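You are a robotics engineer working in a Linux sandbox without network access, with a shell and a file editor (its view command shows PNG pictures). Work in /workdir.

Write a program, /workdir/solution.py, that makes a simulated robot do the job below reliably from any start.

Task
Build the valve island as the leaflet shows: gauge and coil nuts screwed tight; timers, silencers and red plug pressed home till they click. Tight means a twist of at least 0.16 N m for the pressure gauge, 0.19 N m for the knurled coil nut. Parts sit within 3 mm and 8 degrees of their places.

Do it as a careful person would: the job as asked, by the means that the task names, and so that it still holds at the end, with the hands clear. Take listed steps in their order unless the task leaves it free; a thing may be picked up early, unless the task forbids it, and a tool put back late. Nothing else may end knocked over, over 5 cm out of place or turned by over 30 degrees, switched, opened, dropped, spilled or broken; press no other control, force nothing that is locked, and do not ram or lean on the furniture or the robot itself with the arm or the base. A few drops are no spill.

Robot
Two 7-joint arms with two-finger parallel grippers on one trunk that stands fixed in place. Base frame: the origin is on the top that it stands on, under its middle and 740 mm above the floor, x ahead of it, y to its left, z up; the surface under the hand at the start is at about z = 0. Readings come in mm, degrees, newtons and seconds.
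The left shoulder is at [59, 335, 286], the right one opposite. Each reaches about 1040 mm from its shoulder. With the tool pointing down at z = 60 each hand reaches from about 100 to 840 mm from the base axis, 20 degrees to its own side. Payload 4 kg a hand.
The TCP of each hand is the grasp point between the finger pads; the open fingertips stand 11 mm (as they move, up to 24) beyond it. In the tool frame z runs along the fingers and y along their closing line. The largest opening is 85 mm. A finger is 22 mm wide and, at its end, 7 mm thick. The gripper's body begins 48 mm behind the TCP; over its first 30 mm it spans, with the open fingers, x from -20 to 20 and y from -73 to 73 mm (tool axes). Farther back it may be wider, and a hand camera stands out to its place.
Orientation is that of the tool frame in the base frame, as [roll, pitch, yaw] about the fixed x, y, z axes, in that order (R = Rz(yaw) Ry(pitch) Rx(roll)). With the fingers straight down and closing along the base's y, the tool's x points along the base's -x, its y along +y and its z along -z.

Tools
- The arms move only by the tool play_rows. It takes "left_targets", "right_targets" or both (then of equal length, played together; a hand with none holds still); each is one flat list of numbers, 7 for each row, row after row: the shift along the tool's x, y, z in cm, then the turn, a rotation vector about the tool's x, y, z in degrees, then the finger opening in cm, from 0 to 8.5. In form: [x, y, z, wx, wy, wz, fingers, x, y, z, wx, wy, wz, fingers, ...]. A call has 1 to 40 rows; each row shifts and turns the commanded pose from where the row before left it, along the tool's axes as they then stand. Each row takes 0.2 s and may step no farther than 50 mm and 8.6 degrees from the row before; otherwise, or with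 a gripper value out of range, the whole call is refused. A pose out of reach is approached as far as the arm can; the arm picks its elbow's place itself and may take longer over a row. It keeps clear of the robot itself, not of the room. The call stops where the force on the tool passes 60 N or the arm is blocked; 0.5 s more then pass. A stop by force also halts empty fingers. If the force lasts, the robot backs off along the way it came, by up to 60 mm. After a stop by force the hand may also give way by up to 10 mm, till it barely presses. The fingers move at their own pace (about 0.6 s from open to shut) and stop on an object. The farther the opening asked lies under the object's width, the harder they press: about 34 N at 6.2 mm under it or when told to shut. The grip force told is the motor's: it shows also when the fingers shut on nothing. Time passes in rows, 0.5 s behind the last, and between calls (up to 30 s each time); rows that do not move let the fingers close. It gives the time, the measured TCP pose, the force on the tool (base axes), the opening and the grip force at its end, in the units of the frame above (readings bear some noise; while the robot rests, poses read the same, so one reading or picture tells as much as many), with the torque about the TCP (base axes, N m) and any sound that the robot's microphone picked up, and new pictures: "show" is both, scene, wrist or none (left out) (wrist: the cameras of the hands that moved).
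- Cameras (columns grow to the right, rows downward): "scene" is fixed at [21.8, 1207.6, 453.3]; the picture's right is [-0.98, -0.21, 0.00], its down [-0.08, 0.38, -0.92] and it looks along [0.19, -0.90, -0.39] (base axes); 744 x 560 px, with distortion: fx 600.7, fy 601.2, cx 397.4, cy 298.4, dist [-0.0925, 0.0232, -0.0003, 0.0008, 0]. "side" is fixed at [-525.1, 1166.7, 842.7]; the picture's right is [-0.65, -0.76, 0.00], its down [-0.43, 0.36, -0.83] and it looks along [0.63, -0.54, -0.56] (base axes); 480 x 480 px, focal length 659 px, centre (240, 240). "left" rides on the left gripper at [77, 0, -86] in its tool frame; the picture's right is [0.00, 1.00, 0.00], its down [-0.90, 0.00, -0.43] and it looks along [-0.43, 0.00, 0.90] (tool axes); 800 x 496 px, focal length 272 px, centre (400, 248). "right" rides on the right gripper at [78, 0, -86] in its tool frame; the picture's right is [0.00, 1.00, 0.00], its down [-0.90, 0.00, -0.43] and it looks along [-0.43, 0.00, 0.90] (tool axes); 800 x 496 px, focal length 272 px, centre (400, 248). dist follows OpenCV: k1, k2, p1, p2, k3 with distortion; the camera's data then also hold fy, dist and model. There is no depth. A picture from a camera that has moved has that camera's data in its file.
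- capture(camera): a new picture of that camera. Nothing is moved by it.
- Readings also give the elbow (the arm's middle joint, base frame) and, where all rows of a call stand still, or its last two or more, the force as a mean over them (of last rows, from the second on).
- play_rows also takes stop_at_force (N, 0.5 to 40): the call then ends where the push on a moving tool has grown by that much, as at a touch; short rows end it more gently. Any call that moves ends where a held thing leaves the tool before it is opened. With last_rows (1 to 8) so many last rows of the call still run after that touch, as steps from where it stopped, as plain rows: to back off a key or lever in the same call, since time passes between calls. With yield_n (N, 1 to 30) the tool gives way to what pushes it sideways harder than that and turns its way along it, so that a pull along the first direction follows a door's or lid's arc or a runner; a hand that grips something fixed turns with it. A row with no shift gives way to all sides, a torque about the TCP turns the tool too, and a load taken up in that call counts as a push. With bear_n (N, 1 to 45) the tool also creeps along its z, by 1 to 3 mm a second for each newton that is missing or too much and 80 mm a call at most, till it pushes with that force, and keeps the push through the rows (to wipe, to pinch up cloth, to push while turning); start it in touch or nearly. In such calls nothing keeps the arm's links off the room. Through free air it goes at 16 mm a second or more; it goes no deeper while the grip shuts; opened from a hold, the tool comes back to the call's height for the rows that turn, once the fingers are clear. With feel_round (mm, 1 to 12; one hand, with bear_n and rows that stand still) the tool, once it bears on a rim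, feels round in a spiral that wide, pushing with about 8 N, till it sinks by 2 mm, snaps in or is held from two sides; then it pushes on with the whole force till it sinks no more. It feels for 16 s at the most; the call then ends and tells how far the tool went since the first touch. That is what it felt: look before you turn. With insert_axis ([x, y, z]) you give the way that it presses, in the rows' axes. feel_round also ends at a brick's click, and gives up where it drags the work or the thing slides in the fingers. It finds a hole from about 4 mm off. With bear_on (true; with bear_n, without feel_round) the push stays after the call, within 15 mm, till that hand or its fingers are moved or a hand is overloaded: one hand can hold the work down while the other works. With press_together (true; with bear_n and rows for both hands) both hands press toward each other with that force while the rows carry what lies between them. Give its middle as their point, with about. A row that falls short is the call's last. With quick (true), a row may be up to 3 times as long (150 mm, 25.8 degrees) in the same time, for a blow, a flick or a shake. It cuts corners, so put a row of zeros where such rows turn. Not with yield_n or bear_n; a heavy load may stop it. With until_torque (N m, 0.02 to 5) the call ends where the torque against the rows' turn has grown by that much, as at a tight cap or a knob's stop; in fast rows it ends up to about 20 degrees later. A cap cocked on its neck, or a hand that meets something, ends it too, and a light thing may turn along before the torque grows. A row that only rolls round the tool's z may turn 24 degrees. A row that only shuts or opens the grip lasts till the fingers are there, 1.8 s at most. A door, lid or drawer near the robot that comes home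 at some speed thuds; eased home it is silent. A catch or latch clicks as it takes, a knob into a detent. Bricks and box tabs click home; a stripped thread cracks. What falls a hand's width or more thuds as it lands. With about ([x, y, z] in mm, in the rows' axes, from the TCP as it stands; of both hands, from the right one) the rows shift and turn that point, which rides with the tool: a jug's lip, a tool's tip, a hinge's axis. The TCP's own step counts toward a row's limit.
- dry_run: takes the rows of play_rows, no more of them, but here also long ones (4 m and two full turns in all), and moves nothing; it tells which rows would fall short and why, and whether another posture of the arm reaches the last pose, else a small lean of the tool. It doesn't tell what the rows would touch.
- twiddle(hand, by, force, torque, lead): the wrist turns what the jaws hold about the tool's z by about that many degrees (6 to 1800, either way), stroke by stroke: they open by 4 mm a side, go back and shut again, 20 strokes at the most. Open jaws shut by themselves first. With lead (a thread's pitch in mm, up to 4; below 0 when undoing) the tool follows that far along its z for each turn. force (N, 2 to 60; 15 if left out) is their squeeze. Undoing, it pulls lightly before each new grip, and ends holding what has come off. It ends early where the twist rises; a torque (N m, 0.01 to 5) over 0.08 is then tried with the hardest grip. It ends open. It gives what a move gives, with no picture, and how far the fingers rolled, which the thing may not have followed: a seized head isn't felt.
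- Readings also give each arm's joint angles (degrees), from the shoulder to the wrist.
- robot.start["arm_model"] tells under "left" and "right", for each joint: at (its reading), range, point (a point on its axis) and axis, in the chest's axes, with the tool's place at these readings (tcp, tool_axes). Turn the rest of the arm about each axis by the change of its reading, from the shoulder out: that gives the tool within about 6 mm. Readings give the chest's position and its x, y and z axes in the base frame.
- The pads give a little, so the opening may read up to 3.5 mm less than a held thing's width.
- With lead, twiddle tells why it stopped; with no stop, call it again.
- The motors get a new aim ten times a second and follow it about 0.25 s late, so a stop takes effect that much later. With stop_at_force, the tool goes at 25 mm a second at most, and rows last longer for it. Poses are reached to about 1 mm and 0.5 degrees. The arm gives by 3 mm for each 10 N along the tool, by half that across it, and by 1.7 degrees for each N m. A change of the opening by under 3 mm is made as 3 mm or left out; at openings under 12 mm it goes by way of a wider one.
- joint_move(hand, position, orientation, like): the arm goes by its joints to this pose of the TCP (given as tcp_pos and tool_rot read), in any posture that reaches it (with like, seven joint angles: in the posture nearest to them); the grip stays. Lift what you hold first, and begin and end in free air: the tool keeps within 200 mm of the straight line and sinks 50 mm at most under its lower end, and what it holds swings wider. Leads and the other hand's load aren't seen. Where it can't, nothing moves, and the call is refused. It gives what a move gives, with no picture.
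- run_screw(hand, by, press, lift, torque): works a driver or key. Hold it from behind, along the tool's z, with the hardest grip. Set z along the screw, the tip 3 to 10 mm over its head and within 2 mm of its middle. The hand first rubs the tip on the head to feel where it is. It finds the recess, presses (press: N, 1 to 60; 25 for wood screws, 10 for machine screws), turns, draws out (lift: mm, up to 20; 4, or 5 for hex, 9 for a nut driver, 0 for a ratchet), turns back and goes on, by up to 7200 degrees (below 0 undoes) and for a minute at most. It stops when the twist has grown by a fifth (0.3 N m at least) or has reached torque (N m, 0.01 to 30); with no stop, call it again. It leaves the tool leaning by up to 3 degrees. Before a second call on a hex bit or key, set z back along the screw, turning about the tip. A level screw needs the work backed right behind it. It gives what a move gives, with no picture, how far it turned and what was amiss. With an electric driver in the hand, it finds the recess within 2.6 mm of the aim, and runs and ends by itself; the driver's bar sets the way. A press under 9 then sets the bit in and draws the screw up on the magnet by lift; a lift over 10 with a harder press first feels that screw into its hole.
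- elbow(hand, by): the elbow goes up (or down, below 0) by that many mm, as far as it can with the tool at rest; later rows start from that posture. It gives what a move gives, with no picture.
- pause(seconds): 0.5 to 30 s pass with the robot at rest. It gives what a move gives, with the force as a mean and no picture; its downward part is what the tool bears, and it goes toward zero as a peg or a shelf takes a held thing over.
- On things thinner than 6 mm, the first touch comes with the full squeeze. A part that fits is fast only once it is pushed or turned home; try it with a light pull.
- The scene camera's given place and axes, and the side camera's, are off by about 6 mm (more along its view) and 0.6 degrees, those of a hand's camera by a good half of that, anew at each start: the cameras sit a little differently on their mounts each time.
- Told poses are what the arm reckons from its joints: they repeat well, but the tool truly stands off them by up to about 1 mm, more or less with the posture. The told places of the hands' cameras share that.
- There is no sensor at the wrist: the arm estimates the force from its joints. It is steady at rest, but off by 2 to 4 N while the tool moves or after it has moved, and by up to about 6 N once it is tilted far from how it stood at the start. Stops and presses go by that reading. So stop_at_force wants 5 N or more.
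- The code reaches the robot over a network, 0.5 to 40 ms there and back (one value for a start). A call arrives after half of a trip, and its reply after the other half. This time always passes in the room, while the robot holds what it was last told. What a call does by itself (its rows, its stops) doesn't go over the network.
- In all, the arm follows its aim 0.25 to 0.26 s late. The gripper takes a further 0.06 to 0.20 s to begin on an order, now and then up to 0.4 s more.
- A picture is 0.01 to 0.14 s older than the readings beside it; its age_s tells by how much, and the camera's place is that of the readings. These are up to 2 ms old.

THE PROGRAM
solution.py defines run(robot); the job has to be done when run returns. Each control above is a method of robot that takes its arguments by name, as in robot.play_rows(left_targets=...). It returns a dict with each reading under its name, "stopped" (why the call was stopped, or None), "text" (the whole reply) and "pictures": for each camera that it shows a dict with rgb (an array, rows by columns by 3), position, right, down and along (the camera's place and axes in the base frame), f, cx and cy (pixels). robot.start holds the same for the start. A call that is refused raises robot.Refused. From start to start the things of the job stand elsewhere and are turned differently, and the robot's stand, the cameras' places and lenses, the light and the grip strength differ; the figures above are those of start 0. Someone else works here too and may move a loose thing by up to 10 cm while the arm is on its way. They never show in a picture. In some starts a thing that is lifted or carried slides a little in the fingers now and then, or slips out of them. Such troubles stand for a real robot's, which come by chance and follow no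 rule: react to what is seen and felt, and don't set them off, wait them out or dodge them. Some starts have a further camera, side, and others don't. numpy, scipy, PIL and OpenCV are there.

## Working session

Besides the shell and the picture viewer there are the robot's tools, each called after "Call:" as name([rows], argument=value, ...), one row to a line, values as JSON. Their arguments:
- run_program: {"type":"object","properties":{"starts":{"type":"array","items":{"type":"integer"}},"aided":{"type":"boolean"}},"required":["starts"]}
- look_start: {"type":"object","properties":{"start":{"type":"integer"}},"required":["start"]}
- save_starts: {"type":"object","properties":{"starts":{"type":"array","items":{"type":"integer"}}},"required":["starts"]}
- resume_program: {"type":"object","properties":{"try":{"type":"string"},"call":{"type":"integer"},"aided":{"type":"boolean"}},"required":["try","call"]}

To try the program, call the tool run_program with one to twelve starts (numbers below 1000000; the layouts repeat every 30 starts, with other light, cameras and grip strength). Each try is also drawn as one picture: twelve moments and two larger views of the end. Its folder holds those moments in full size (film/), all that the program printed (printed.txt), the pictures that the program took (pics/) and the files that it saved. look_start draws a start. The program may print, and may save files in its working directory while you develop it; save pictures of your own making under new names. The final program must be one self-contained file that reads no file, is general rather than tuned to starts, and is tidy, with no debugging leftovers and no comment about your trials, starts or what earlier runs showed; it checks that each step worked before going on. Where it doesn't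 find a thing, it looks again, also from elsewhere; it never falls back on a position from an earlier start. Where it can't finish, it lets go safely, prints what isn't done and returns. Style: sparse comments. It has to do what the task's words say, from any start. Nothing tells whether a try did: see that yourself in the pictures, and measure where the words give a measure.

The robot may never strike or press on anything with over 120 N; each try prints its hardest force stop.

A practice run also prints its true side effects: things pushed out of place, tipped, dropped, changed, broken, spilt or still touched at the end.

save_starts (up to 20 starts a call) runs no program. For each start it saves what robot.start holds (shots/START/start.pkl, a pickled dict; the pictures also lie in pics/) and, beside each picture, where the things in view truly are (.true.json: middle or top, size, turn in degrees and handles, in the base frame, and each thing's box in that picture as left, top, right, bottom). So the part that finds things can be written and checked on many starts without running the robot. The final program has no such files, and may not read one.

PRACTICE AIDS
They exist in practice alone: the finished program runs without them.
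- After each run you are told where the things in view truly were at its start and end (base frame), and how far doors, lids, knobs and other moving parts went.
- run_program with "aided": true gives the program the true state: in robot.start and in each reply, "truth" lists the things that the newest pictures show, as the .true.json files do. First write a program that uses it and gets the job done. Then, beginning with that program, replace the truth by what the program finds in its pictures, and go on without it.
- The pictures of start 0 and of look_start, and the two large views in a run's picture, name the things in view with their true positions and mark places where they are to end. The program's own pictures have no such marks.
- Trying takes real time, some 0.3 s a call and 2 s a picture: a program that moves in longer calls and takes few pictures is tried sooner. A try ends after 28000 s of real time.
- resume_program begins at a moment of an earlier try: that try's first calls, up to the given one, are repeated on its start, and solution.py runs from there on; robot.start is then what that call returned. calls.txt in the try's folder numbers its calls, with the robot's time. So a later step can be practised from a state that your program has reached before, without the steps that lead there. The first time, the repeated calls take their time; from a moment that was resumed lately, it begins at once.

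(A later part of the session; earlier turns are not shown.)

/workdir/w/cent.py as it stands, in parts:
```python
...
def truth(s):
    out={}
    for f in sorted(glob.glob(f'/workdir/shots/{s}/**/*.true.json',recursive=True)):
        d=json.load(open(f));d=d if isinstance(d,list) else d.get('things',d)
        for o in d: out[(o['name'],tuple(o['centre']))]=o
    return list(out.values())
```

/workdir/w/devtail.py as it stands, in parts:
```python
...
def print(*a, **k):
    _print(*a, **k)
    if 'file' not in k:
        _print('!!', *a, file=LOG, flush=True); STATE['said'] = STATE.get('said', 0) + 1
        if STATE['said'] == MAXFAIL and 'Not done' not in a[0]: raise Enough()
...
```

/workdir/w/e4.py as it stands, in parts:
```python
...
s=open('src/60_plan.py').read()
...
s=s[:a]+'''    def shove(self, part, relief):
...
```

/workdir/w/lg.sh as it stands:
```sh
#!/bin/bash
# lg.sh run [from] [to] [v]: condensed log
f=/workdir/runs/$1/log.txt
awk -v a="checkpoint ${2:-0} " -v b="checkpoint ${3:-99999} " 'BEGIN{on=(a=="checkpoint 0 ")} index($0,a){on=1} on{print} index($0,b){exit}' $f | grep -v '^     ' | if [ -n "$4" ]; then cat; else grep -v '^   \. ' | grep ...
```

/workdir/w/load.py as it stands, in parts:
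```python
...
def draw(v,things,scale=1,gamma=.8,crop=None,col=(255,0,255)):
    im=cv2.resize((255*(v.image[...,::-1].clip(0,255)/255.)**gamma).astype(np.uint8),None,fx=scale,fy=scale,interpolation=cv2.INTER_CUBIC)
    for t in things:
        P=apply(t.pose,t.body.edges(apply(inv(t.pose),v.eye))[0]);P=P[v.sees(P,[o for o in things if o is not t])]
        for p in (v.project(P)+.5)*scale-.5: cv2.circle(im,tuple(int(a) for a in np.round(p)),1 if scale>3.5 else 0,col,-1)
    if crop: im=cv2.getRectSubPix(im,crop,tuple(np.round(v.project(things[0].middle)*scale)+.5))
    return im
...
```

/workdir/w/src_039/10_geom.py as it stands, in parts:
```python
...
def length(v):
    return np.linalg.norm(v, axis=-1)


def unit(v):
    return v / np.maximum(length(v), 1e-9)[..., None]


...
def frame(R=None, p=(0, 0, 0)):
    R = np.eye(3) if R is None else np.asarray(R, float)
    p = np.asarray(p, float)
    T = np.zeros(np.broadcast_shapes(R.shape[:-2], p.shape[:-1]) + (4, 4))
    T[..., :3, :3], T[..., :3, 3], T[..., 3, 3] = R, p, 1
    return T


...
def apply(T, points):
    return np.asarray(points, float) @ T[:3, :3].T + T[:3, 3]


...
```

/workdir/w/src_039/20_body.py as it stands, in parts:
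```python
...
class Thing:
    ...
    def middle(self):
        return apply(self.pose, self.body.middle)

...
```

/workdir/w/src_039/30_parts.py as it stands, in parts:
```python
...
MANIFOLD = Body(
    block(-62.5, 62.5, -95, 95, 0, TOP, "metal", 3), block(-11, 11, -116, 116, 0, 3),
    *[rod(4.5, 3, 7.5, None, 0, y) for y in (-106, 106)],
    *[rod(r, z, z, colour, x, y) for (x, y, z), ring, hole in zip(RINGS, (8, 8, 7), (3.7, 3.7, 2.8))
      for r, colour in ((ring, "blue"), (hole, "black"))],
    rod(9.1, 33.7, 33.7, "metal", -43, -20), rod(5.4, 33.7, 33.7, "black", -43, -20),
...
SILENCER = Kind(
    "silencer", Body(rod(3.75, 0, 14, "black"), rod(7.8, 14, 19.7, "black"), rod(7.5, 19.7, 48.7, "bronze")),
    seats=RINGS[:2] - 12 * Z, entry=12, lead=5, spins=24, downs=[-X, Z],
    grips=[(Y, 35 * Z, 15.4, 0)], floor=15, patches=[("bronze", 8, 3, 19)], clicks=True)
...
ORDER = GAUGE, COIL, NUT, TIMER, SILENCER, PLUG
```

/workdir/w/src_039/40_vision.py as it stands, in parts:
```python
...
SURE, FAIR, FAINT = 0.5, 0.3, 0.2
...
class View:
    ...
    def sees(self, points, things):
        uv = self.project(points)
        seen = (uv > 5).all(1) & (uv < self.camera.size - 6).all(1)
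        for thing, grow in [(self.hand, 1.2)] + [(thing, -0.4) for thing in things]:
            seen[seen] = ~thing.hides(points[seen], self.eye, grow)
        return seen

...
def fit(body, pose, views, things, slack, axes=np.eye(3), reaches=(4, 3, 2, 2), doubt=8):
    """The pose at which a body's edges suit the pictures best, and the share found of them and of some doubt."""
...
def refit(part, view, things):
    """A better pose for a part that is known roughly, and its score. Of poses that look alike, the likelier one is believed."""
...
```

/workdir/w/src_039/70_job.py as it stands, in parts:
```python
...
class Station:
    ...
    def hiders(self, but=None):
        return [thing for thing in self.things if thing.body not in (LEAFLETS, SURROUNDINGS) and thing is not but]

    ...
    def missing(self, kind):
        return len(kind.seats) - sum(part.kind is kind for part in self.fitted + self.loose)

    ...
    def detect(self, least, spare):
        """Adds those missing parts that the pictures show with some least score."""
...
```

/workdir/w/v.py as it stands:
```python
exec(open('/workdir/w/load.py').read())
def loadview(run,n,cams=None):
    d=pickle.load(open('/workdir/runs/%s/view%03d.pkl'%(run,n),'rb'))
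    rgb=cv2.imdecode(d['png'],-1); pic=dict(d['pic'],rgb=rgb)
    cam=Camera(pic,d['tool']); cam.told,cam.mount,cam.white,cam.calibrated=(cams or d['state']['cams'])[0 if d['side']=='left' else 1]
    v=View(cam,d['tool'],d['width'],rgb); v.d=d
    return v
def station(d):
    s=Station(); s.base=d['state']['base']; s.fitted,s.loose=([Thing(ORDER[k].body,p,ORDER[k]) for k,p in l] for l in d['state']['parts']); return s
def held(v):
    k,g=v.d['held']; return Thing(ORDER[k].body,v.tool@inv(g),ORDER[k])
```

```bash
cd /workdir && grep -n -A22 'pick right silencer \[137.96' runs/040_start223/log.txt | grep -v judged | cut -c1-220; echo; W=220 bash w/lg.sh 040_start163 | grep -v 'hemmed\|^found' | head -40;  W=220 bash w/lg.sh 040_start193 | grep -v 'hemmed\|^found' | head -40
```

```text
998:pick right silencer [137.96,300.6,8.04] cost 146.77 <[141.0, 300.3, 31.7] z[-0.37, 0.07, -0.93] x[0.91, -0.18, -0.37]> [72.0,62.0,60.0,25.0,63.0,71.0] None 49 5
999-   . 48 t201 r n18 [140.8,300.1,88.2] e [-0.2,-0.2,1.5] 0.2 F [-1.2,-1.1,-2.2] Tz 0.01 w 54.00 q [75,57,8,59,-30,70,-70]
1000-view 23 <[140.8, 300.1, 88.2] z[-0.37, 0.07, -0.93] x[0.91, -0.18, -0.37]> [0.08,-0.11,-0.06] [1.28,1.57,-0.15]
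1007-  rests 0:0.36 0:0.36 1:0.00
1008-confirm silencer [-0.45,1.59,0.02] 0.47 0.36
1009-   . 50 t202 r n1 [140.2,302.0,73.9] e [-0.4,0.1,0.2] 0.2 F [-2.5,-1.8,-1.3] Tz 0.09 w 54.00 q [75,59,7,58,-30,69,-69]
1010-   . 51 t204 r n6 [140.6,301.8,46.4] e [0.0,-0.1,0.7] 0.2 F [-2.2,0.1,-1.4] Tz 0.16 w 54.00 q [75,61,7,59,-30,66,-68]
1011-   . 52 t206 r n2 [140.6,302.0,37.4] e [0.0,0.1,0.7] 0.3 F [-2.3,-2.7,-2.2] Tz -0.04 w 54.30 q [75,62,6,60,-30,65,-68]
1012-   . 53 t207 r n2 [140.4,301.9,32.5] e [-0.2,-0.0,0.8] 0.3 F [-1.7,-2.0,-0.9] Tz 0.12 w 54.00 q [75,62,6,60,-30,65,-68]
1013-   . 54 t208 r n1 [140.6,302.4,34.3] e [0.0,0.5,2.6] 0.2 F [-2.1,-2.7,3.4] Tz -0.04 w 36.10 q [75,62,6,59,-30,66,-68]
1014-   . 55 t210 r n1 [140.6,302.1,34.2] e [0.0,0.2,2.5] 0.3 F [-0.9,-2.0,-1.0] Tz 0.01 w 54.00 q [75,62,6,59,-30,66,-68]
1015-trouble 
1016-!! Trying again: the silencer isn't between the fingers.
1017-   . 56 t211 r n2 [140.7,301.1,86.7] e [0.1,-0.8,-0.0] 0.2 F [-2.4,-1.2,-1.2] Tz -0.03 w 54.00 q [75,58,7,58,-29,70,-70]
1018-== checkpoint 56 fitted 0 cpu 245
1019-   . 57 t212 r n2 [180.2,304.5,143.2] e [0.0,-0.3,-0.4] 0.4 F [-1.8,-0.8,-3.5] Tz 0.07 w 54.00 q [75,58,9,44,-22,84,-67]
1020-view 24 <[180.2, 304.5, 143.2] z[-0.26, 0.01, -0.97] x[0.97, -0.0, -0.26]> [0.12,-0.07,-0.04] [0.55,1.77,-0.25]

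== checkpoint 0 fitted 0 cpu 0
manifold 6 0.12
manifold 3 0.09
manifold 1 0.11
manifold 2 0.53
  guesses [0.61,0.61,0.61,0.61,0.61,0.61,0.61,0.61,0.61,0.61,0.61,0.61]
calibrated <[210.3, 214.7, 1.0] z[0.0, -0.0, 1.0] x[1.0, 0.01, -0.0]> 0.43 [0.59,-1.38,-4.65] [-0.12,0.22,-0.51] 0.61 [161.65,157.83,143.55]
== checkpoint 20 fitted 0 cpu 8
pick right silencer [137.36,300.94,7.8] cost 150.49 <[135.2, 301.0, 31.7] z[-0.37, 0.02, -0.93] x[0.93, -0.05, -0.37]> [73.0,64.0,55.0,23.0,68.0,66.0] None 49 5
  rests 0:0.38 0:0.38 1:0.00
confirm silencer [-0.51,1.18,0.0] 0.19 0.38
trouble 
!! Trying again: the silencer can't be reached: the fingers met something.
== checkpoint 45 fitted 0 cpu 95
pick right silencer [138.26,301.79,7.8] cost 217.96 <[140.0, 301.7, 31.7] z[-0.37, 0.07, -0.93] x[0.91, -0.17, -0.37]> [72.0,62.0,59.0,24.0,64.0,71.0] None 49 5
  rests 0:0.38 0:0.38 1:0.00
confirm silencer [-1.14,0.24,0.03] 0.16 0.38
trouble 
!! Trying again: the silencer isn't between the fingers.
== checkpoint 79 fitted 0 cpu 153
pick right silencer [131.13,295.17,7.82] cost 95.81 <[131.6, 295.1, 26.6] z[-0.33, 0.19, -0.93] x[0.8, -0.46, -0.37]> [73.0,57.0,73.0,29.0,49.0,84.0] None 49 5
  rests 0:0.54 0:0.54 1:0.00
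confirm silencer [-0.36,0.88,0.05] 0.30 0.54
put False <[311.9, -23.9, 8.8] z[0.0, 1.0, 0.0] x[-0.0, -0.0, 1.0]> cost 58.76 <[307.4, 0.7, 27.3] z[-0.12, 0.04, -0.99] x[0.99, -0.11, -0.12]> [48.0,40.0,110.0,13.0,33.0,44.0]
   truth in hand [0.77,0.21,-0.13] 0.00 90
in hand [-0.18,0.31,-0.76] [-0.06,0.19,0.22] [16.74,15.91,14.81,14.33,12.82,11.16] 
== checkpoint 100 fitted 0 cpu 191
!! Not done: 1 of 1, pressure gauge.
!! Not done: 3 of 3, coil.
!! Not done: 3 of 3, coil nut.
!! Not done: 3 of 3, timer.
!! Not done: 2 of 2, silencer.
!! Not done: 1 of 1, red plug.
== checkpoint 0 fitted 0 cpu 0
manifold 7 0.19
manifold 6 0.10
manifold 3 0.55
  guesses [0.36,0.66,0.66,0.66,0.66,0.66,0.21,0.66,0.66,0.66,0.66,0.41]
calibrated <[209.7, 215.6, 0.2] z[0.0, -0.0, 1.0] x[1.0, -0.0, -0.0]> -0.13 [0.05,-0.03,5.3] [0.04,-0.26,-0.16] 0.66 [136.62,136.92,134.22]
== checkpoint 18 fitted 0 cpu 8
pick right silencer [137.38,301.8,7.8] cost 147.27 <[139.1, 301.7, 31.7] z[-0.37, 0.07, -0.93] x[0.91, -0.17, -0.37]> [72.0,62.0,59.0,24.0,64.0,71.0] None 49 5
  rests 0:0.37 0:0.36 1:0.00
confirm silencer [-0.65,0.74,0.04] 0.77 0.37
pick right silencer [136.73,302.54,7.79] cost 144.63 <[138.5, 302.4, 31.7] z[-0.37, 0.07, -0.93] x[0.91, -0.18, -0.37]> [73.0,62.0,59.0,25.0,63.0,72.0] None 49 5
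  rests 0:0.33 0:0.34 1:0.00
confirm silencer [-0.27,0.07,0.01] 0.30 0.34
put False <[309.2, -24.0, 7.7] z[0.0, 1.0, 0.0] x[-0.0, -0.0, 1.0]> cost 58.99 <[304.9, 0.3, 31.6] z[-0.12, 0.05, -0.99] x[0.99, -0.11, -0.12]> [48.0,39.0,111.0,13.0,33.0,44.0]
   truth in hand [0.65,-0.92,0.84] 177.00 91
in hand [0.94,0.35,-0.35] [0.09,-0.07,0.08] [15.02,14.71,15.35,5.12,11.07,7.25] 
== checkpoint 47 fitted 0 cpu 88
!! Not done: 1 of 1, pressure gauge.
!! Not done: 3 of 3, coil.
!! Not done: 3 of 3, coil nut.
!! Not done: 3 of 3, timer.
!! Not done: 2 of 2, silencer.
!! Not done: 1 of 1, red plug.
```

```bash
cd /workdir && cat src/50_arm.py
```

```text
# ---------------------------------------------------------------- moving

LINKS = 420.8, 314.3, 309.5
LOWEST, HIGHEST, EASE = np.array([[-105, -25, 25, -115, 12, -170], [170, 115, 143.5, 115, 112, 170], [10, 10, 6, 25, 12, 25]])
NEVER = 1000.0
HOVER = 55.0
GIVE = 0.4
TIGHT = 0.35
# The robot keeps its arms' columns clear of a hand as if that were wide open: balls by tool x, y, z and radius.
HULL = np.array([[0, 55, -63, 21], [0, -55, -63, 21], [0, 38, 0, 17], [0, -38, 0, 17], [0, 0, 0, 17],
                 [-36, 0, -98, 26], [80, 0, -97, 23], [30, 0, -155, 55], [0, 0, -240, 60]])


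def off_columns(poses):
    balls = HULL[:, :3] @ np.swapaxes(poses[..., :2, :3], -1, -2) + poses[..., None, :2, 3]
    return np.min([length(balls - column) - HULL[:, 3] - 50 for column in COLUMNS], (0, -1))


def stand_off(pose):
    away = min(pose[:2, 3] - COLUMNS, key=length)
    return shifted(pose, np.append(70 * unit(away), 0))


class Relief:
    """How high things stand over the bench: as they are, and with a narrow, a fair and a wide margin round them."""
    MARGINS, CORNER, SHAPE = (0.5, 1.5, 5, 15), np.array([-400, -1000]), np.array([1400, 2200])

    def __init__(self, things):
        self.layers = np.full((4, *self.SHAPE), 10, np.int16)  # In tenths of a millimetre.
        solids = [(apply(thing.pose, corners), 18 * (thing.body is LEAFLETS)) for thing in things for corners in thing.body.corners]
        for corners, doubt in sorted(solids, key=lambda solid: solid[0][:, 2].max()):
            hull = cv2.convexHull(np.round(corners[:, :2] - self.CORNER)[:, ::-1].astype(np.int32))
            for layer, margin in zip(self.layers, self.MARGINS):
                height = 10 * (corners[:, 2].max() + margin)
                cv2.fillConvexPoly(layer, hull, height)
                cv2.polylines(layer, [hull], True, height, max(1, round(2 * (margin + doubt * (margin > 1))) - 1))

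    def under(self, poses, cloud):
        """The heights of a cloud's points at some poses, and those of the layers there."""
        points = cloud @ np.swapaxes(poses[:, :3, :3], 1, 2) + poses[:, None, :3, 3]
        i, j = np.moveaxis(np.clip(points[..., :2] - self.CORNER + 0.5, 0, self.SHAPE - 1).astype(int), -1, 0)
        return points[..., 2], self.layers[:, i, j] / np.float32(10)

    def overlaps(self, poses, cloud):
        """For each pose and margin: how many points of a cloud are too low."""
        return np.vstack([np.less(*self.under(some, cloud)).sum(-1).T for some in np.array_split(poses, 1 + len(poses) // 200)])

    def clear(self, poses, cloud, tight=False):
        """Which poses are fit for travel, even over a part that isn't known; tight ones may pass close by the trunk."""
        z, (_, narrow, _, wide) = self.under(poses, cloud)
        return (z > np.where(tight & (wide > 1000), np.maximum(narrow, 100), np.maximum(wide, 55))).all(-1)


class Arm:
    """One arm. It is planned as if its elbow stayed upright, which leaves six joints."""

    def __init__(self, robot, side):
        self.robot, self.side, self.last = robot, side, robot.start
        self.outward = 1 if side == "left" else -1
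        self.shoulder = robot.start["chest position"] + 60 * X + 330 * self.outward * Y
        self.camera = Camera(robot.start["pictures"][side], self.pose)
        self.aim, self.opening = self.pose, 85.0
        self.failed_poses, self.clicked, self.toll = [], False, 0
        self.part = self.grasp = self.width = None

    def reading(self, name):
        return self.last[f"{self.side}_{name}"]

    @property
    def pose(self):
        return frame(Rotation.from_euler("xyz", self.reading("tool_rot"), degrees=True).as_matrix(), self.reading("tcp_pos"))

    @property
    def carried(self):
        """Where the held part is."""
        return self.pose @ inv(self.grasp)

    @property
    def cloud(self):
        if self.part:
            return np.vstack([hand(self.width, self.width).cloud, apply(inv(self.grasp), self.part.body.cloud)])
        return hand(self.opening, self.opening).cloud

    def joints(self, poses):
        upper, fore, rest = LINKS
        v = poses[..., :3, 3] - rest * poses[..., :3, 2] - self.shoulder
        elbow = np.arccos(np.clip((length(v) ** 2 - upper ** 2 - fore ** 2) / (2 * upper * fore), -1, 1))
        lift = np.arctan2(length(v[..., :2]), v[..., 2]) - np.arctan2(fore * np.sin(elbow), upper + fore * np.cos(elbow))
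        swing, lift, elbow = np.degrees([np.arctan2(v[..., 1], v[..., 0]), lift, elbow])
        M = np.swapaxes(rot(Z, swing) @ rot(Y, lift + elbow), -1, -2) @ poses[..., :3, :3]
        wrist = np.arctan2(M[..., 1, 2], M[..., 0, 2]), np.arccos(M[..., 2, 2].clip(-1, 1)), np.arctan2(-M[..., 2, 1], M[..., 2, 0])
        return np.stack([swing, lift, elbow, *np.degrees(wrist)], -1)

    def tool(self, joints):
        swing, lift, elbow, twist, bend, roll = np.moveaxis(joints, -1, 0)
        upper = rot(Z, swing) @ rot(Y, lift)
        fore = upper @ rot(Y, elbow)
        R = fore @ rot(Z, twist) @ rot(Y, bend) @ rot(Z, roll + 180)
        return frame(R, self.shoulder + sum(link * axes[..., 2] for link, axes in zip(LINKS, (upper, fore, R))))

    def above(self, bearing, reach, z):
        """The easy pose at a place given from the shoulder: fingers down, camera outward."""
        return frame(rot(Z, bearing + 180) @ DOWN, self.shoulder * [1, 1, 0] + rot(Z, bearing) @ [reach, 0, z])

    def strain(self, poses):
        joints = self.joints(poses) * [self.outward, 1, 1, 1, 1, 1]
        room = np.concatenate([np.minimum(joints - LOWEST, HIGHEST - joints) / EASE, off_columns(poses)[..., None] / 15], -1)
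        cost = np.sum(4 * ramp(room, 1, 0) ** 2 + NEVER * (room < 0), -1)
        for failed in self.failed_poses:
            far, turn = apart(poses, failed)
            cost = cost + 50 * (far < 100) * (turn < 25)
        return cost

    def way_to(self, poses):
        """Roughly the seconds that it takes to get there."""
        far, _ = apart(poses, self.aim)
        return np.maximum(far / 200, abs(self.joints(poses) - self.joints(self.aim)).max(-1) / 40)

    def swing(self, A, B):
        """Poses from A to B, a row apart, with the joints turning evenly."""
        a, b, fine = self.joints(A), self.joints(B), np.linspace(0, 1, 61)
        poses = self.tool(a + np.outer(fine, b - a))
        far, turn = apart(poses[:-1], poses[1:])
        rows = np.cumsum([0, *np.maximum(far / 45, turn / 7.8)])
        return self.tool(a + np.outer(np.interp(np.linspace(0, rows[-1], int(rows[-1]) + 2), rows, fine), b - a))

    def route(self, A, B, relief, tight):
        """Up, across and down again, no higher than needed; None if there is no such way."""
        cloud, ends = self.cloud, []
        for end in (A, B):
            poses = shifted(end, np.outer([0, 20, 45, 75, 110, 160, 220], Z))
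            ends.append(poses[relief.clear(poses, cloud, tight) & (self.joints(poses)[:, 2] > 15)])
        for start, stop in sorted(product(*ends), key=lambda pair: pair[0][2, 3] + pair[1][2, 3]):
            across = self.swing(start, stop)
            if relief.clear(across, cloud, tight).all() and off_columns(across).min() > min(4, *off_columns(np.array([A, B])) - 1):
                up, down = line(A, start) + [start], [stop] + line(stop, B)
                return up * int(start[2, 3] > A[2, 3]) + list(across[1:]) + down * int(stop[2, 3] > B[2, 3])

    def path(self, goal, relief):
        """A route to a pose, if need be by way of an easy one, or of some that stand off a column."""
        bearings = np.linspace(self.joints(self.aim)[0], self.joints(goal)[0], 3)[[1, 0, 2]]
        vias = [[self.above(bearing, reach, z)] for reach, z in ((420, 200), (520, 250), (380, 380), (230, 300)) for bearing in bearings]
        first, last = ([stand_off(end)] * int(off_columns(end) < 20) for end in (self.aim, goal))
        vias += [first + via + last for via in [[]] + vias if first + last]
        for tight, via in product((False, True), [[]] + vias):
            stations = [self.aim, *via, goal]
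            legs = [self.route(A, B, relief, tight) for A, B in zip(stations, stations[1:])]
            if all(legs):
                return sum(legs, [])

    def straighten(self, anyway=False):
        """Puts the arm right where its elbow has swung far out, or its wrist has bent or rolled the other way."""
        if abs(self.reading("joint angles")[2]) > 50:
            self.last = self.robot.elbow(hand=self.side, by=400)
            note("played", self, [self.aim], {}, quiet=True)
        self.aim, real, planned = self.pose, self.reading("joint angles"), self.joints(self.pose)
        if anyway or abs(real[2]) > 75 or real[5] < 0 or abs(real[6] * self.outward - planned[5]) > 180:
            high = self.above(np.clip(planned[0], -50, 50), 330, 330)
            self.shift(max(230 - self.aim[2, 3], 0) * Z)
            self.go(frame(self.aim[:3, :3], high[:3, 3]))
            like = np.insert(self.joints(high), 2, 0) * [-self.outward, 1, 1, 1, self.outward, 1, self.outward]
            angles = Rotation.from_matrix(high[:3, :3]).as_euler("xyz", degrees=True)
            with suppress(self.robot.Refused):
                self.last = self.robot.joint_move(
                    hand=self.side, position=high[:3, 3].tolist(), orientation=angles.tolist(), like=like.tolist())
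            note("played", self, [high], {}, quiet=True)
            self.aim = self.pose

    def travel(self, goal, relief):
        """Goes to a pose; where that fails, it comes back the way it went."""
        self.straighten()
        start, poses = self.aim, self.path(goal, relief)
        if poses and not self.play(poses) and max(np.divide(apart(self.pose, goal), (8, 4))) < 1:
            return
        if poses:
            behind = [start, *poses][:np.add(*apart(np.array(poses), self.pose)).argmin() + 1]
            self.play(line(self.aim, behind[-1]) + behind[-2::-1])
        self.failed_poses.append(goal)
        if len(self.failed_poses) % 3 == 2:
            self.straighten(anyway=True)
        raise Setback(f"the {self.side} hand didn't get to its place")

    def play(self, poses, **options):
        """Leads the commanded pose through these poses; gives the reason if that was stopped."""
        for first in range(0, len(poses), 40):
            some = np.array(poses[first:first + 40])
            steps = inv(np.array([self.aim, *some[:-1]])) @ some
            rows = np.column_stack([steps[:, :3, 3] / 10, rotvec(steps[:, :3, :3]), np.full(len(some), self.opening / 10)])
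            self.last = self.robot.play_rows(**{self.side + "_targets": rows.round(5).ravel().tolist()}, **options)
            self.clicked |= any(sound in self.last["text"] for sound in ("heard: snap", "heard: click"))
            astray = max(np.divide(apart(self.pose, some[-1]), (4, 2))) > 1 + 0.15 * length(self.reading("force"))
            note("played", self, some, options, quiet=True)
            self.aim = self.pose if self.last["stopped"] or astray else some[-1]
            if self.part and self.reading("grip_width") < self.width - 7:
                name, self.part = self.part.kind.name, None
                raise Setback(f"the {name} slipped out of the fingers")
            if self.last["stopped"] or astray:
                return self.last["stopped"] or (first + 40 < len(poses) and "fell short")

    def go(self, pose, step=45.0, **options):
        return self.play(line(self.aim, pose, step), **options)

    def shift(self, by, step=45.0, **options):
        return self.go(shifted(self.aim, by), step, **options)

    def steer(self, point, step=45.0, **options):
        """Shifts the hand so that the held part's tip, or else the TCP, comes to a point."""
        self.aim = frame(self.aim[:3, :3], self.pose[:3, 3])
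        return self.shift(point - (self.carried if self.part else self.pose)[:3, 3], step, **options)

    def feel(self, radius, force):
        """Presses straight down and feels round for a hole."""
        self.play([self.aim] * 3, bear_n=force, feel_round=radius, insert_axis=(-self.aim[2, :3]).round(4).tolist())
        self.aim = shifted(self.pose, -GIVE * max(self.reading("force")[2], 0) * Z)

    def set_fingers(self, opening):
        self.opening = min(opening, 85.0)
        self.play([self.aim])

    def release(self):
        play, self.part = self.part.kind.play, None
        self.set_fingers(self.width + play - 1)

    def look(self):
        picture = self.robot.capture(camera=self.side)["pictures"][self.side]
        view = View(self.camera, self.pose, self.reading("grip_width"), picture["rgb"])
        note("looked", self, view, picture, quiet=True)
        return view
```

```bash
cd /workdir && grep -n -A12 'pick right silencer \[131.69' runs/040_start223/log.txt | cut -c1-220; cat > w/t_c.py <<'EOF'
exec(open('/workdir/w/v.py').read())
import sys
ims=[]
for a in sys.argv[1:]:
    run,n=a.split(':'); v=loadview(run,int(n)); s=station(v.d)
    part=min(s.loose,key=lambda p:length(p.middle-[135,298,8]))
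    ims.append(draw(v,[part,Thing(MANIFOLD,s.base),v.hand],scale=3,crop=(560,480)))
cv2.imwrite('/workdir/w/t13.png',np.hstack(ims))
EOF
ls runs/040_start223 | tail -3
```

```text
1156:pick right silencer [131.69,295.81,7.84] cost 157.74 <[134.8, 295.1, 26.7] z[-0.49, 0.11, -0.87] x[0.85, -0.19, -0.5]> [69.0,63.0,62.0,33.0,64.0,64.0] None 49 5
1157-   . 69 t277 r n16 [135.8,295.2,81.3] e [1.0,0.1,-0.4] 0.3 F [-2.4,-1.1,-1.8] Tz -0.02 w 54.00 q [74,59,11,60,-41,72,-63]
1158-view 30 <[135.8, 295.2, 81.3] z[-0.49, 0.1, -0.87] x[0.85, -0.19, -0.5]> [0.16,-0.15,-0.09] [1.23,1.55,-0.6]
1159-      judged silencer <[125.6, 272.5, 7.8] z[0.22, 0.98, 0.0] x[-0.0, -0.0, 1.0]> 0.36 0.43
1160-      judged silencer <[125.7, 273.4, 7.8] z[0.21, 0.98, 0.0] x[-0.0, -0.0, 1.0]> 0.34 0.52
1161-      judged silencer <[148.1, 332.0, 7.8] z[-0.18, -0.98, 0.0] x[0.0, 0.0, 1.0]> 0.10 0.02
1162-      judged silencer <[115.9, 294.9, 7.7] z[0.98, -0.21, 0.0] x[-0.0, 0.0, 1.0]> 0.00 0.20
1163-      judged silencer <[176.2, 303.9, 7.7] z[-0.97, 0.26, 0.0] x[0.0, -0.0, 1.0]> 0.09 0.39
1164-      judged silencer <[131.0, 304.0, 48.7] z[0.0, 0.0, -1.0] x[-1.0, -0.0, -0.0]> 0.09 0.21
1165-  rests 0:0.08 0:0.12 1:0.00
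1166-confirm silencer [-0.86,1.42,0.03] 0.22 0.12
1167-trouble 
1168-!! Trying again: the silencer isn't where it was seen.
view028.pkl
view029.pkl
view030.pkl
```

```bash
cd /workdir && python w/t_c.py 040_start223:23 040_start223:30
```

```text
Traceback (most recent call last):
  File "/workdir/w/t_c.py", line 7, in <module>
    ims.append(draw(v,[part,Thing(MANIFOLD,s.base),v.hand],scale=3,crop=(560,480)))
               ~~~~^^^^^^^^^^^^^^^^^^^^^^^^^^^^^^^^^^^^^^^^^^^^^^^^^^^^^^^^^^^^^^^
  File "<string>", line 19, in draw
  File "/workdir/src/20_body.py", line 99, in edges
    rims = self.rims.copy()
           ^^^^^^^^^
  File "/workdir/src/20_body.py", line 95, in rims
    return np.vstack(rims)
           ~~~~~~~~~^^^^^^
ValueError: need at least one array to concatenate
```

View /workdir/w/t13.png

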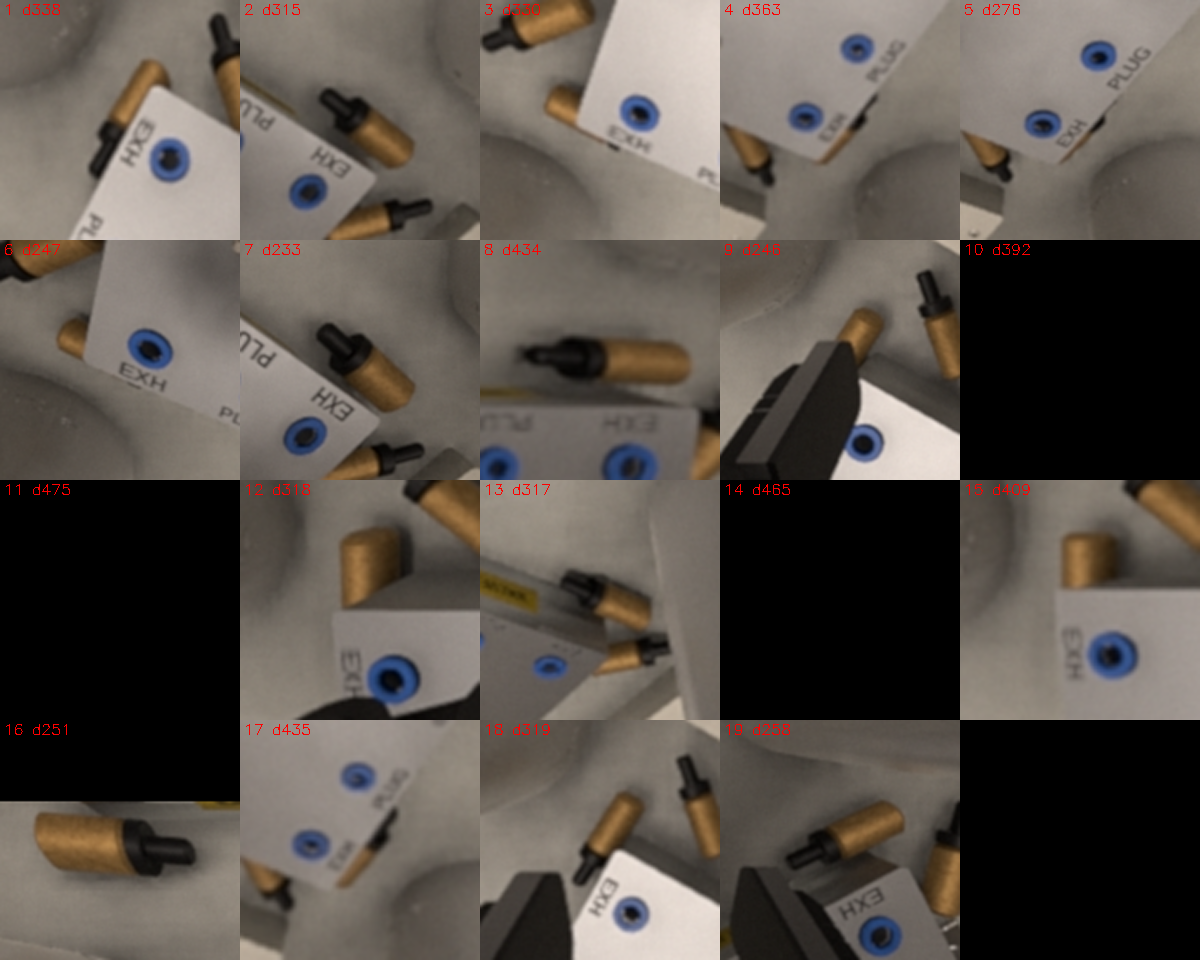

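```bash
cd /workdir && sed -i 's/,v.hand\]/]/' w/t_c.py && python w/t_c.py 040_start223:23 040_start223:30
```

```text
(no output)
```

View /workdir/w/t13.png

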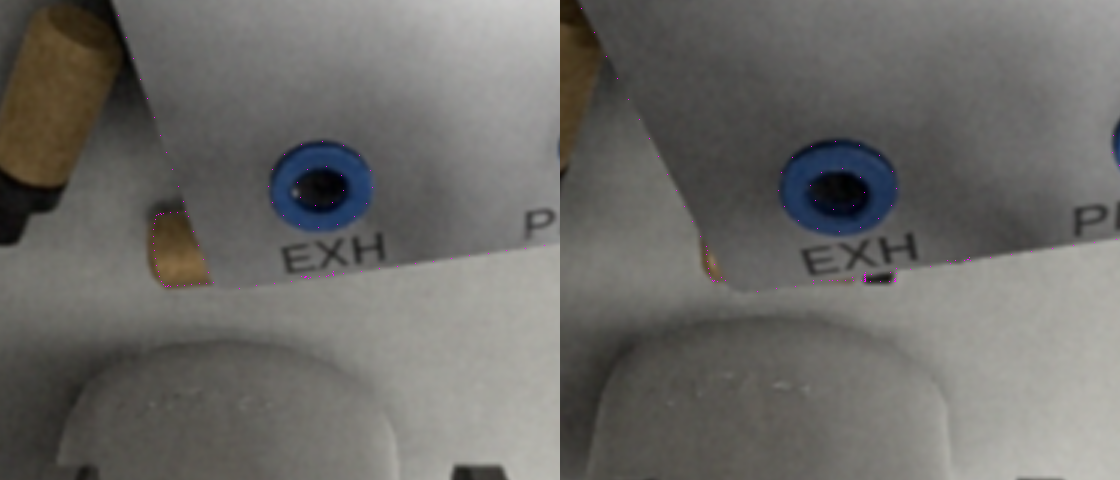

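```bash
cd /workdir && cat > w/t_1v.py <<'EOF'
exec(open('/workdir/w/v.py').read())
import sys
run=sys.argv[1]
last=loadview(run,19); s=station(last.d); cams=last.d['state']['cams']
print([ (t['name'] if 'name' in t else t) for t in truth(13)][:0])
R=np.column_stack([Z,np.cross(unit(np.array([.06,1,0])),Z),unit(np.array([.06,1,0]))])
pose=frame(R,[137,277.5,7.8]); part=Thing(SILENCER.body,pose,SILENCER)
for n in range(1,20):
    v=loadview(run,n,cams)
    seen=v.sees(apply(pose,part.body.cloud),s.hiders()).mean()
    b,sh=fit(MANIFOLD,s.base,[v],[t for t in s.hiders() if t.body is not MANIFOLD],(2,2,0.3,0.02,0.02,0.1))
    if seen>0.2:
        p,sc=refit(part,v,s.hiders())
        print(n,'d%.0f'%length(v.eye-part.middle),'seen %.2f'%seen,apply(p,part.body.middle),p[:3,2],'%.2f'%sc,'base',(b-s.base)[:3,3],'%.2f'%sh, v.eye)
for t in truth(13):
    if 'sil' in str(t): print(t)
EOF
python w/t_1v.py 040_start133
```

```text
[]
1 d338 seen 0.76 [137.91 301.97   7.78] [ 0.05  1.   -0.  ] 0.41 base [ 0.01 -0.18  0.55] 0.64 [231.91 177.93 308.42]
2 d315 seen 1.00 [138.08 301.8    7.8 ] [ 0.06  1.   -0.  ] 0.44 base [-0.27  0.4  -0.22] 0.52 [103.45 153.4  283.28]
3 d330 seen 0.34 [137.11 300.81   7.83] [ 0.07  1.   -0.  ] 0.22 base [-0.61 -0.21 -0.18] 0.58 [317.29 276.28 283.68]
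4 d363 seen 0.37 [138.21 301.56   7.8 ] [ 0.06  1.   -0.  ] 0.16 base [ 0.11 -0.22 -0.13] 0.61 [272.81 107.31 282.8 ]
5 d276 seen 0.26 [137.42 303.     7.79] [ 0.02  1.   -0.  ] 0.01 base [0.07 0.6  0.6 ] 0.56 [253.28 141.94 201.81]
6 d247 seen 0.22 [138.31 301.12   7.8 ] [ 0.08  1.   -0.  ] 0.31 base [-0.01 -0.38 -0.89] 0.53 [284.22 255.92 202.41]
7 d233 seen 1.00 [138.19 301.05   7.76] [ 0.06  1.   -0.  ] 0.46 base [ 0.05 -0.   -0.21] 0.54 [136.86 173.68 202.47]
8 d434 seen 1.00 [137.11 299.39   7.73] [ 0.06  1.   -0.  ] 0.47 base [-1.45 -2.08 -0.24] 0.41 [ 68.88  -6.39 305.88]
9 d246 seen 0.20 [139.14 300.77   7.81] [0.03 1.   0.  ] 0.34 base [-0.69  0.61 -0.09] 0.52 [179.24 407.7  225.92]
12 d317 seen 0.36 [140.12 300.53   7.79] [0.09 1.   0.  ] 0.37 base [ 2.16 -0.18 -0.16] 0.34 [345.19 405.7  225.11]
13 d318 seen 1.00 [136.44 300.68   7.79] [ 0.06  1.   -0.  ] 0.33 base [-1.66  0.78 -0.57] 0.45 [-60.6  152.63 206.21]
15 d408 seen 0.30 [139.75 301.48   7.78] [ 0.08  1.   -0.  ] 0.34 base [ 1.53  0.06 -0.34] 0.49 [409.6  354.79 308.47]
16 d252 seen 0.96 [136.87 301.13   7.77] [ 0.06  1.   -0.  ] 0.43 base [1.3  0.   0.01] 0.35 [ 81.89 189.06 225.86]
17 d435 seen 0.52 [137.13 299.09   7.79] [ 0.05  1.   -0.  ] 0.17 base [-1.22 -0.85 -0.06] 0.56 [260.23   5.55 302.46]
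18 d319 seen 0.93 [138.9  303.25   7.79] [ 0.07  1.   -0.  ] 0.44 base [ 0.07  0.91 -0.07] 0.61 [181.16 407.53 305.54]
19 d258 seen 1.00 [137.58 301.18   7.79] [ 0.07  1.   -0.  ] 0.37 base [-1.22 -0.3  -0.39] 0.46 [ 32.16 218.26 228.12]
{'name': 'bronze silencer', 'centre': [169.0, 340.0, 8.0], 'size': [16.0, 16.0, 50.0], 'yaw': -41.0, 'tilt': 90, 'foot_top_z': [0.0, 16.0], 'box': [184, 301, 212, 310]}
{'name': 'bronze silencer', 'centre': [138.0, 302.0, 8.0], 'size': [16.0, 16.0, 50.0], 'yaw': 86.0, 'tilt': 90, 'foot_top_z': [0.0, 16.0], 'box': [187, 315, 207, 336]}
```

```bash
cd /workdir && cat w/t_false.py; cat w/cent.py; cat w/allplan.sh; ls runs | grep -c . ; nproc; ls runs | sed 's/_start.*//' | sort | uniq -c | tail -12
```

```text
import re,pickle,sys,glob,numpy as np
for d in sorted(sum((glob.glob('runs/%s*'%a) for a in sys.argv[1:]),[])):
    last=None;seen=[]
    for l in open(d+'/log.txt'):
        if l.startswith('view'):
            last=int(l.split()[1]); seen=(seen+[pickle.load(open(d+'/view%03d.pkl'%last,'rb'))['truth'] or []])[-11:]
        m=re.match(r'found (.*?) (\[.*?\]) .* ([\d.]+)$',l.strip()) if l.startswith('found') else None
        if m:
            p=np.array(eval(m[2])); e=min([np.linalg.norm(p-o['centre']) for t in seen for o in t if m[1].split()[-1] in o['name']] or [999])
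            if e>12: print(d[5:],'view',last,m[1],p.round(),'score',m[3],'off',round(e))
CENT={}
for ss,c in (((0,12,15),(210,515)),((2,7,9,10,11,14,16,18,20,21,24,26,29),(260,565)),((27,),(160,565)),((4,6,13,17,28),(210,215)),((3,5,8,19,25),(260,165)),((1,22,),(260,215)),((23,),(260,165))):
    for s in ss: CENT[s]=c
import json,glob
def truth(s):
    out={}
    for f in sorted(glob.glob(f'/workdir/shots/{s}/**/*.true.json',recursive=True)):
        d=json.load(open(f));d=d if isinstance(d,list) else d.get('things',d)
        for o in d: out[(o['name'],tuple(o['centre']))]=o
    return list(out.values())
export OMP_NUM_THREADS=1 OPENBLAS_NUM_THREADS=1
python w/t_plan.py 0 ${1:-0} $(seq 0 14) > w/p0.txt 2>&1 &
python w/t_plan.py 0 ${1:-0} $(seq 15 29) > w/p1.txt 2>&1; wait; cat w/p0.txt w/p1.txt
168
2
      1 029
      1 030
     12 031
     12 032
      1 033
      1 034
     12 035
     12 036
     12 037
     12 038
     12 039
      4 040
```

```bash
cd /workdir && cat > w/t_det.py <<'EOF'
exec(open('/workdir/w/v.py').read())
import re
def first_views(run):
    ns=[]
    for l in open('/workdir/runs/%s/log.txt'%run):
        if l.startswith('view'): ns.append(int(l.split()[1]))
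        if l.startswith('     places'): break
    return ns[-10:]
def detect_once(run,ns=None,least=FAIR,spare=3):
    ns=ns or first_views(run); last=loadview(run,ns[-1]); s=station(last.d); cams=last.d['state']['cams']
    s.views=[loadview(run,n,cams) for n in ns]
    t=time.process_time(); r=s.detect(least,spare); return s,time.process_time()-t,r
if __name__=='__main__':
  for run in sys.argv[1:]:
    T=truth(int(run.split('start')[1])%30)
    s,t,r=detect_once(run)
    err=[min(length(p.middle-o['centre']) for o in T if p.kind.name.split()[-1] in o['name']) for p in s.loose]
    print(run,len(s.loose),'missing',[k.name for k in ORDER if s.missing(k)],'bad',[(p.kind.name,p.middle.round().tolist(),round(e)) for p,e in zip(s.loose,err) if e>8],'cpu %.0f'%t,
          [(p.kind.name,p.middle.round().tolist(),round(min(length(p.middle-o['centre']) for o in T if p.kind.name.split()[-1] in o['name']))) for p in r or []],flush=True)
EOF
export OMP_NUM_THREADS=1 OPENBLAS_NUM_THREADS=1
(python w/t_det.py $(cd runs; ls -d 037_* 040_* 035_*) > w/det0a.txt 2>&1 &) ; timeout 570 python w/t_det.py $(cd runs; ls -d 038_* 032_*) > w/det0b.txt 2>&1; cat w/det0a.txt w/det0b.txt
```

```text
035_start48 13 missing [] bad [] cpu 22 []
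035_start49 13 missing [] bad [] cpu 22 []
035_start50 12 missing ['timer'] bad [] cpu 26 []
035_start52 13 missing [] bad [] cpu 26 []
035_start53 13 missing [] bad [] cpu 27 []
035_start54 13 missing [] bad [] cpu 25 []
035_start55 11 missing ['coil nut', 'silencer'] bad [] cpu 25 []
035_start56 13 missing [] bad [] cpu 24 []
035_start59 13 missing [] bad [] cpu 24 []
035_start60 13 missing [] bad [] cpu 23 []
035_start61 12 missing ['pressure gauge'] bad [] cpu 20 []
035_start62 13 missing [] bad [] cpu 23 []
037_start104 12 missing ['pressure gauge'] bad [] cpu 25 []
037_start107 11 missing ['pressure gauge', 'red plug'] bad [] cpu 26 []
037_start111 13 missing [] bad [] cpu 23 []
037_start63 12 missing ['red plug'] bad [] cpu 24 []
037_start64 13 missing [] bad [] cpu 23 []
037_start65 13 missing [] bad [] cpu 23 []
037_start66 13 missing [] bad [] cpu 21 []
037_start67 13 missing [] bad [] cpu 20 []
037_start68 12 missing ['coil'] bad [] cpu 21 []
037_start69 13 missing [] bad [] cpu 23 []
037_start70 12 missing ['silencer'] bad [] cpu 25 []
032_start30 13 missing [] bad [] cpu 23 []
032_start32 13 missing [] bad [] cpu 23 []
032_start33 13 missing [] bad [] cpu 25 []
032_start35 13 missing [] bad [] cpu 27 []
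032_start37 12 missing ['pressure gauge'] bad [('coil nut', [516.0, 629.0, 7.0], 341)] cpu 25 []
032_start39 13 missing [] bad [] cpu 25 []
032_start40 13 missing [] bad [] cpu 28 []
032_start41 13 missing [] bad [] cpu 26 []
032_start42 12 missing ['pressure gauge'] bad [] cpu 25 []
032_start45 13 missing [] bad [] cpu 26 []
032_start46 13 missing [] bad [] cpu 23 []
032_start47 12 missing ['pressure gauge'] bad [] cpu 26 []
038_start71 13 missing [] bad [] cpu 24 []
038_start72 12 missing ['coil nut'] bad [] cpu 20 []
038_start73 12 missing ['silencer'] bad [] cpu 26 []
038_start74 12 missing ['pressure gauge'] bad [] cpu 24 []
038_start75 13 missing [] bad [] cpu 26 []
038_start76 13 missing [] bad [] cpu 23 []
038_start78 13 missing [] bad [] cpu 21 []
038_start79 13 missing [] bad [] cpu 23 []
038_start80 13 missing [] bad [] cpu 23 []
038_start81 11 missing ['timer', 'silencer'] bad [] cpu 25 []
```

```bash
cd /workdir && cat w/t_plan.py | head -60; cat w/det0a.txt | tail -6;  cat w/det0b.txt | tail -3
```

```text
exec(open('/workdir/w/load.py').read())
import os
NAME={'pressure gauge':GAUGE,'black solenoid coil':COIL,'knurled coil nut':NUT,'yellow cycle timer':TIMER,'bronze silencer':SILENCER,'red blanking plug':PLUG}
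def true_parts(T,flip=0):
    out=[]
    for o in T:
        k=NAME.get(o['name'])
        if not k: continue
        c=np.array(o['centre'])
        if o['tilt']>150: R=rot(X,180)
        elif o['tilt']>40: R=rot(Z,o['yaw']+180*flip)@rot(Y,o['tilt'] if o['tilt']>95 else 90)@rot(Z,180)
        else: R=rot(Z,o['yaw']+90)
        T=frame(R,c-R@k.body.middle)
        low=apply(T,k.body.corners.reshape(-1,3))[:,2].min()
        out.append(Thing(k.body,shifted(T,-low*Z),k))
    return out
def dbg(arm,goal,rel):
    for e in (arm.aim,goal):
        ps=shifted(e,np.outer([0,20,45,75,110,160,220],Z));print('   ',arm.side,fmt(e),arm.joints(e).round(),rel.clear(ps,arm.cloud,True).astype(int),arm.joints(ps)[:,2].round(),arm.part is not None)
class R:
    def __init__(s,st): s.start=pickle.load(open(f'/workdir/shots/{st}/start.pkl','rb'))
if __name__=='__main__':
  for st in [int(a) for a in sys.argv[3:]] or range(30):
    if len(os.environ.get('WIDE','')): LOWEST[:]=-170,-25,25,-181,0,-181;HIGHEST[:]=170,115,143.5,181,112,181
    VERBOSE=int(sys.argv[1]);t=time.time()
    rb=R(st);arms=[Arm(rb,s) for s in ('left','right')]
    base=frame(p=[*CENT[st],0]);loose=true_parts(truth(st),int(sys.argv[2]))
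    fixed=[Thing(TRUNK,frame())]+[Thing(b,base) for b in (MANIFOLD,RACK,LEAFLETS,SURROUNDINGS)]
    busy=arms[0] if CENT[st][1]>400 else arms[1];out=[]
    for a,b in zip(arms,(80,-30)): a.aim=a.above(b,340,400)
    arms[1-arms.index(busy)].toll=8
    S=Station();S.base=base;S.loose=loose;s=''
    for p in list(loose):
        if MANIFOLD.distance(apply(inv(base),p.middle[None]))[0]<40 and hemmed_in(p,arms,S.things,S.coming(p.kind,True)):
          try:
            G=Planner([p],base@p.kind.seats,base,arms,S.things).pick(busy);arm=G.arm;loose.remove(p);arm.grasp=inv(p.pose)@G.tool;arm.width=G.width
            p.pose=Planner([p],base@p.kind.seats,base,arms,S.things+S.coming(p.kind)).put(arm,False)[0];loose.append(p)
            s+=' early %s %s%d'%(p.kind.name,arm.side[0],G.cost)
          except Setback: s+=' earlyFAIL'
    out.append(s)
    for k in ORDER:
        seats=list(base@k.seats);s=''
        for it in range(9):
            parts=[p for p in loose if p.kind is k]
            if not parts: break
            P=Planner(parts,np.array(seats),base,arms,fixed+loose)
            try:
                G=P.pick(busy);arm,part,tool=G[1:4];busy=arm
                rel=Relief([x for x in fixed+loose if x is not part]);c1=effort(arm,tool[None],G.width,rel,G.play)[0]
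                arm.opening=G.width+G.play
                r1=arm.path(shifted(tool,HOVER*Z),P.relief)
                if not r1: dbg(arm,shifted(tool,HOVER*Z),P.relief)
                loose.remove(part);arm.aim=tool;arm.grasp=inv(part.pose)@tool;arm.width=G.width;arm.part=part
                P=Planner([part],np.array(seats),base,arms,fixed+loose)
                pose,seat=P.put(arm,G.fitting)
                c2=effort(arm,shifted(pose@arm.grasp,k.short*Z*seat)[None],arm.width,P.relief,k.play if seat else 10)[0]
                r2=arm.path(shifted(pose@arm.grasp,(k.entry+15)*Z),P.relief)
                if not r2: dbg(arm,shifted(pose@arm.grasp,(k.entry+15)*Z),P.relief)
                arm.aim=shifted(pose@arm.grasp,HOVER*Z);arm.part=None
                s+=' %s%s%d/%d%s'%(arm.side[0],'' if seat else '*' if G.play>5 else '^',c1,c2,'' if r1 and r2 else '!')
037_start67 13 missing [] bad [] cpu 20 []
037_start68 12 missing ['coil'] bad [] cpu 21 []
037_start69 13 missing [] bad [] cpu 23 []
037_start70 12 missing ['silencer'] bad [] cpu 25 []
037_start77 13 missing [] bad [] cpu 29 []
040_start133 12 missing ['silencer'] bad [] cpu 27 []
038_start79 13 missing [] bad [] cpu 23 []
038_start80 13 missing [] bad [] cpu 23 []
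038_start81 11 missing ['timer', 'silencer'] bad [] cpu 25 []
```

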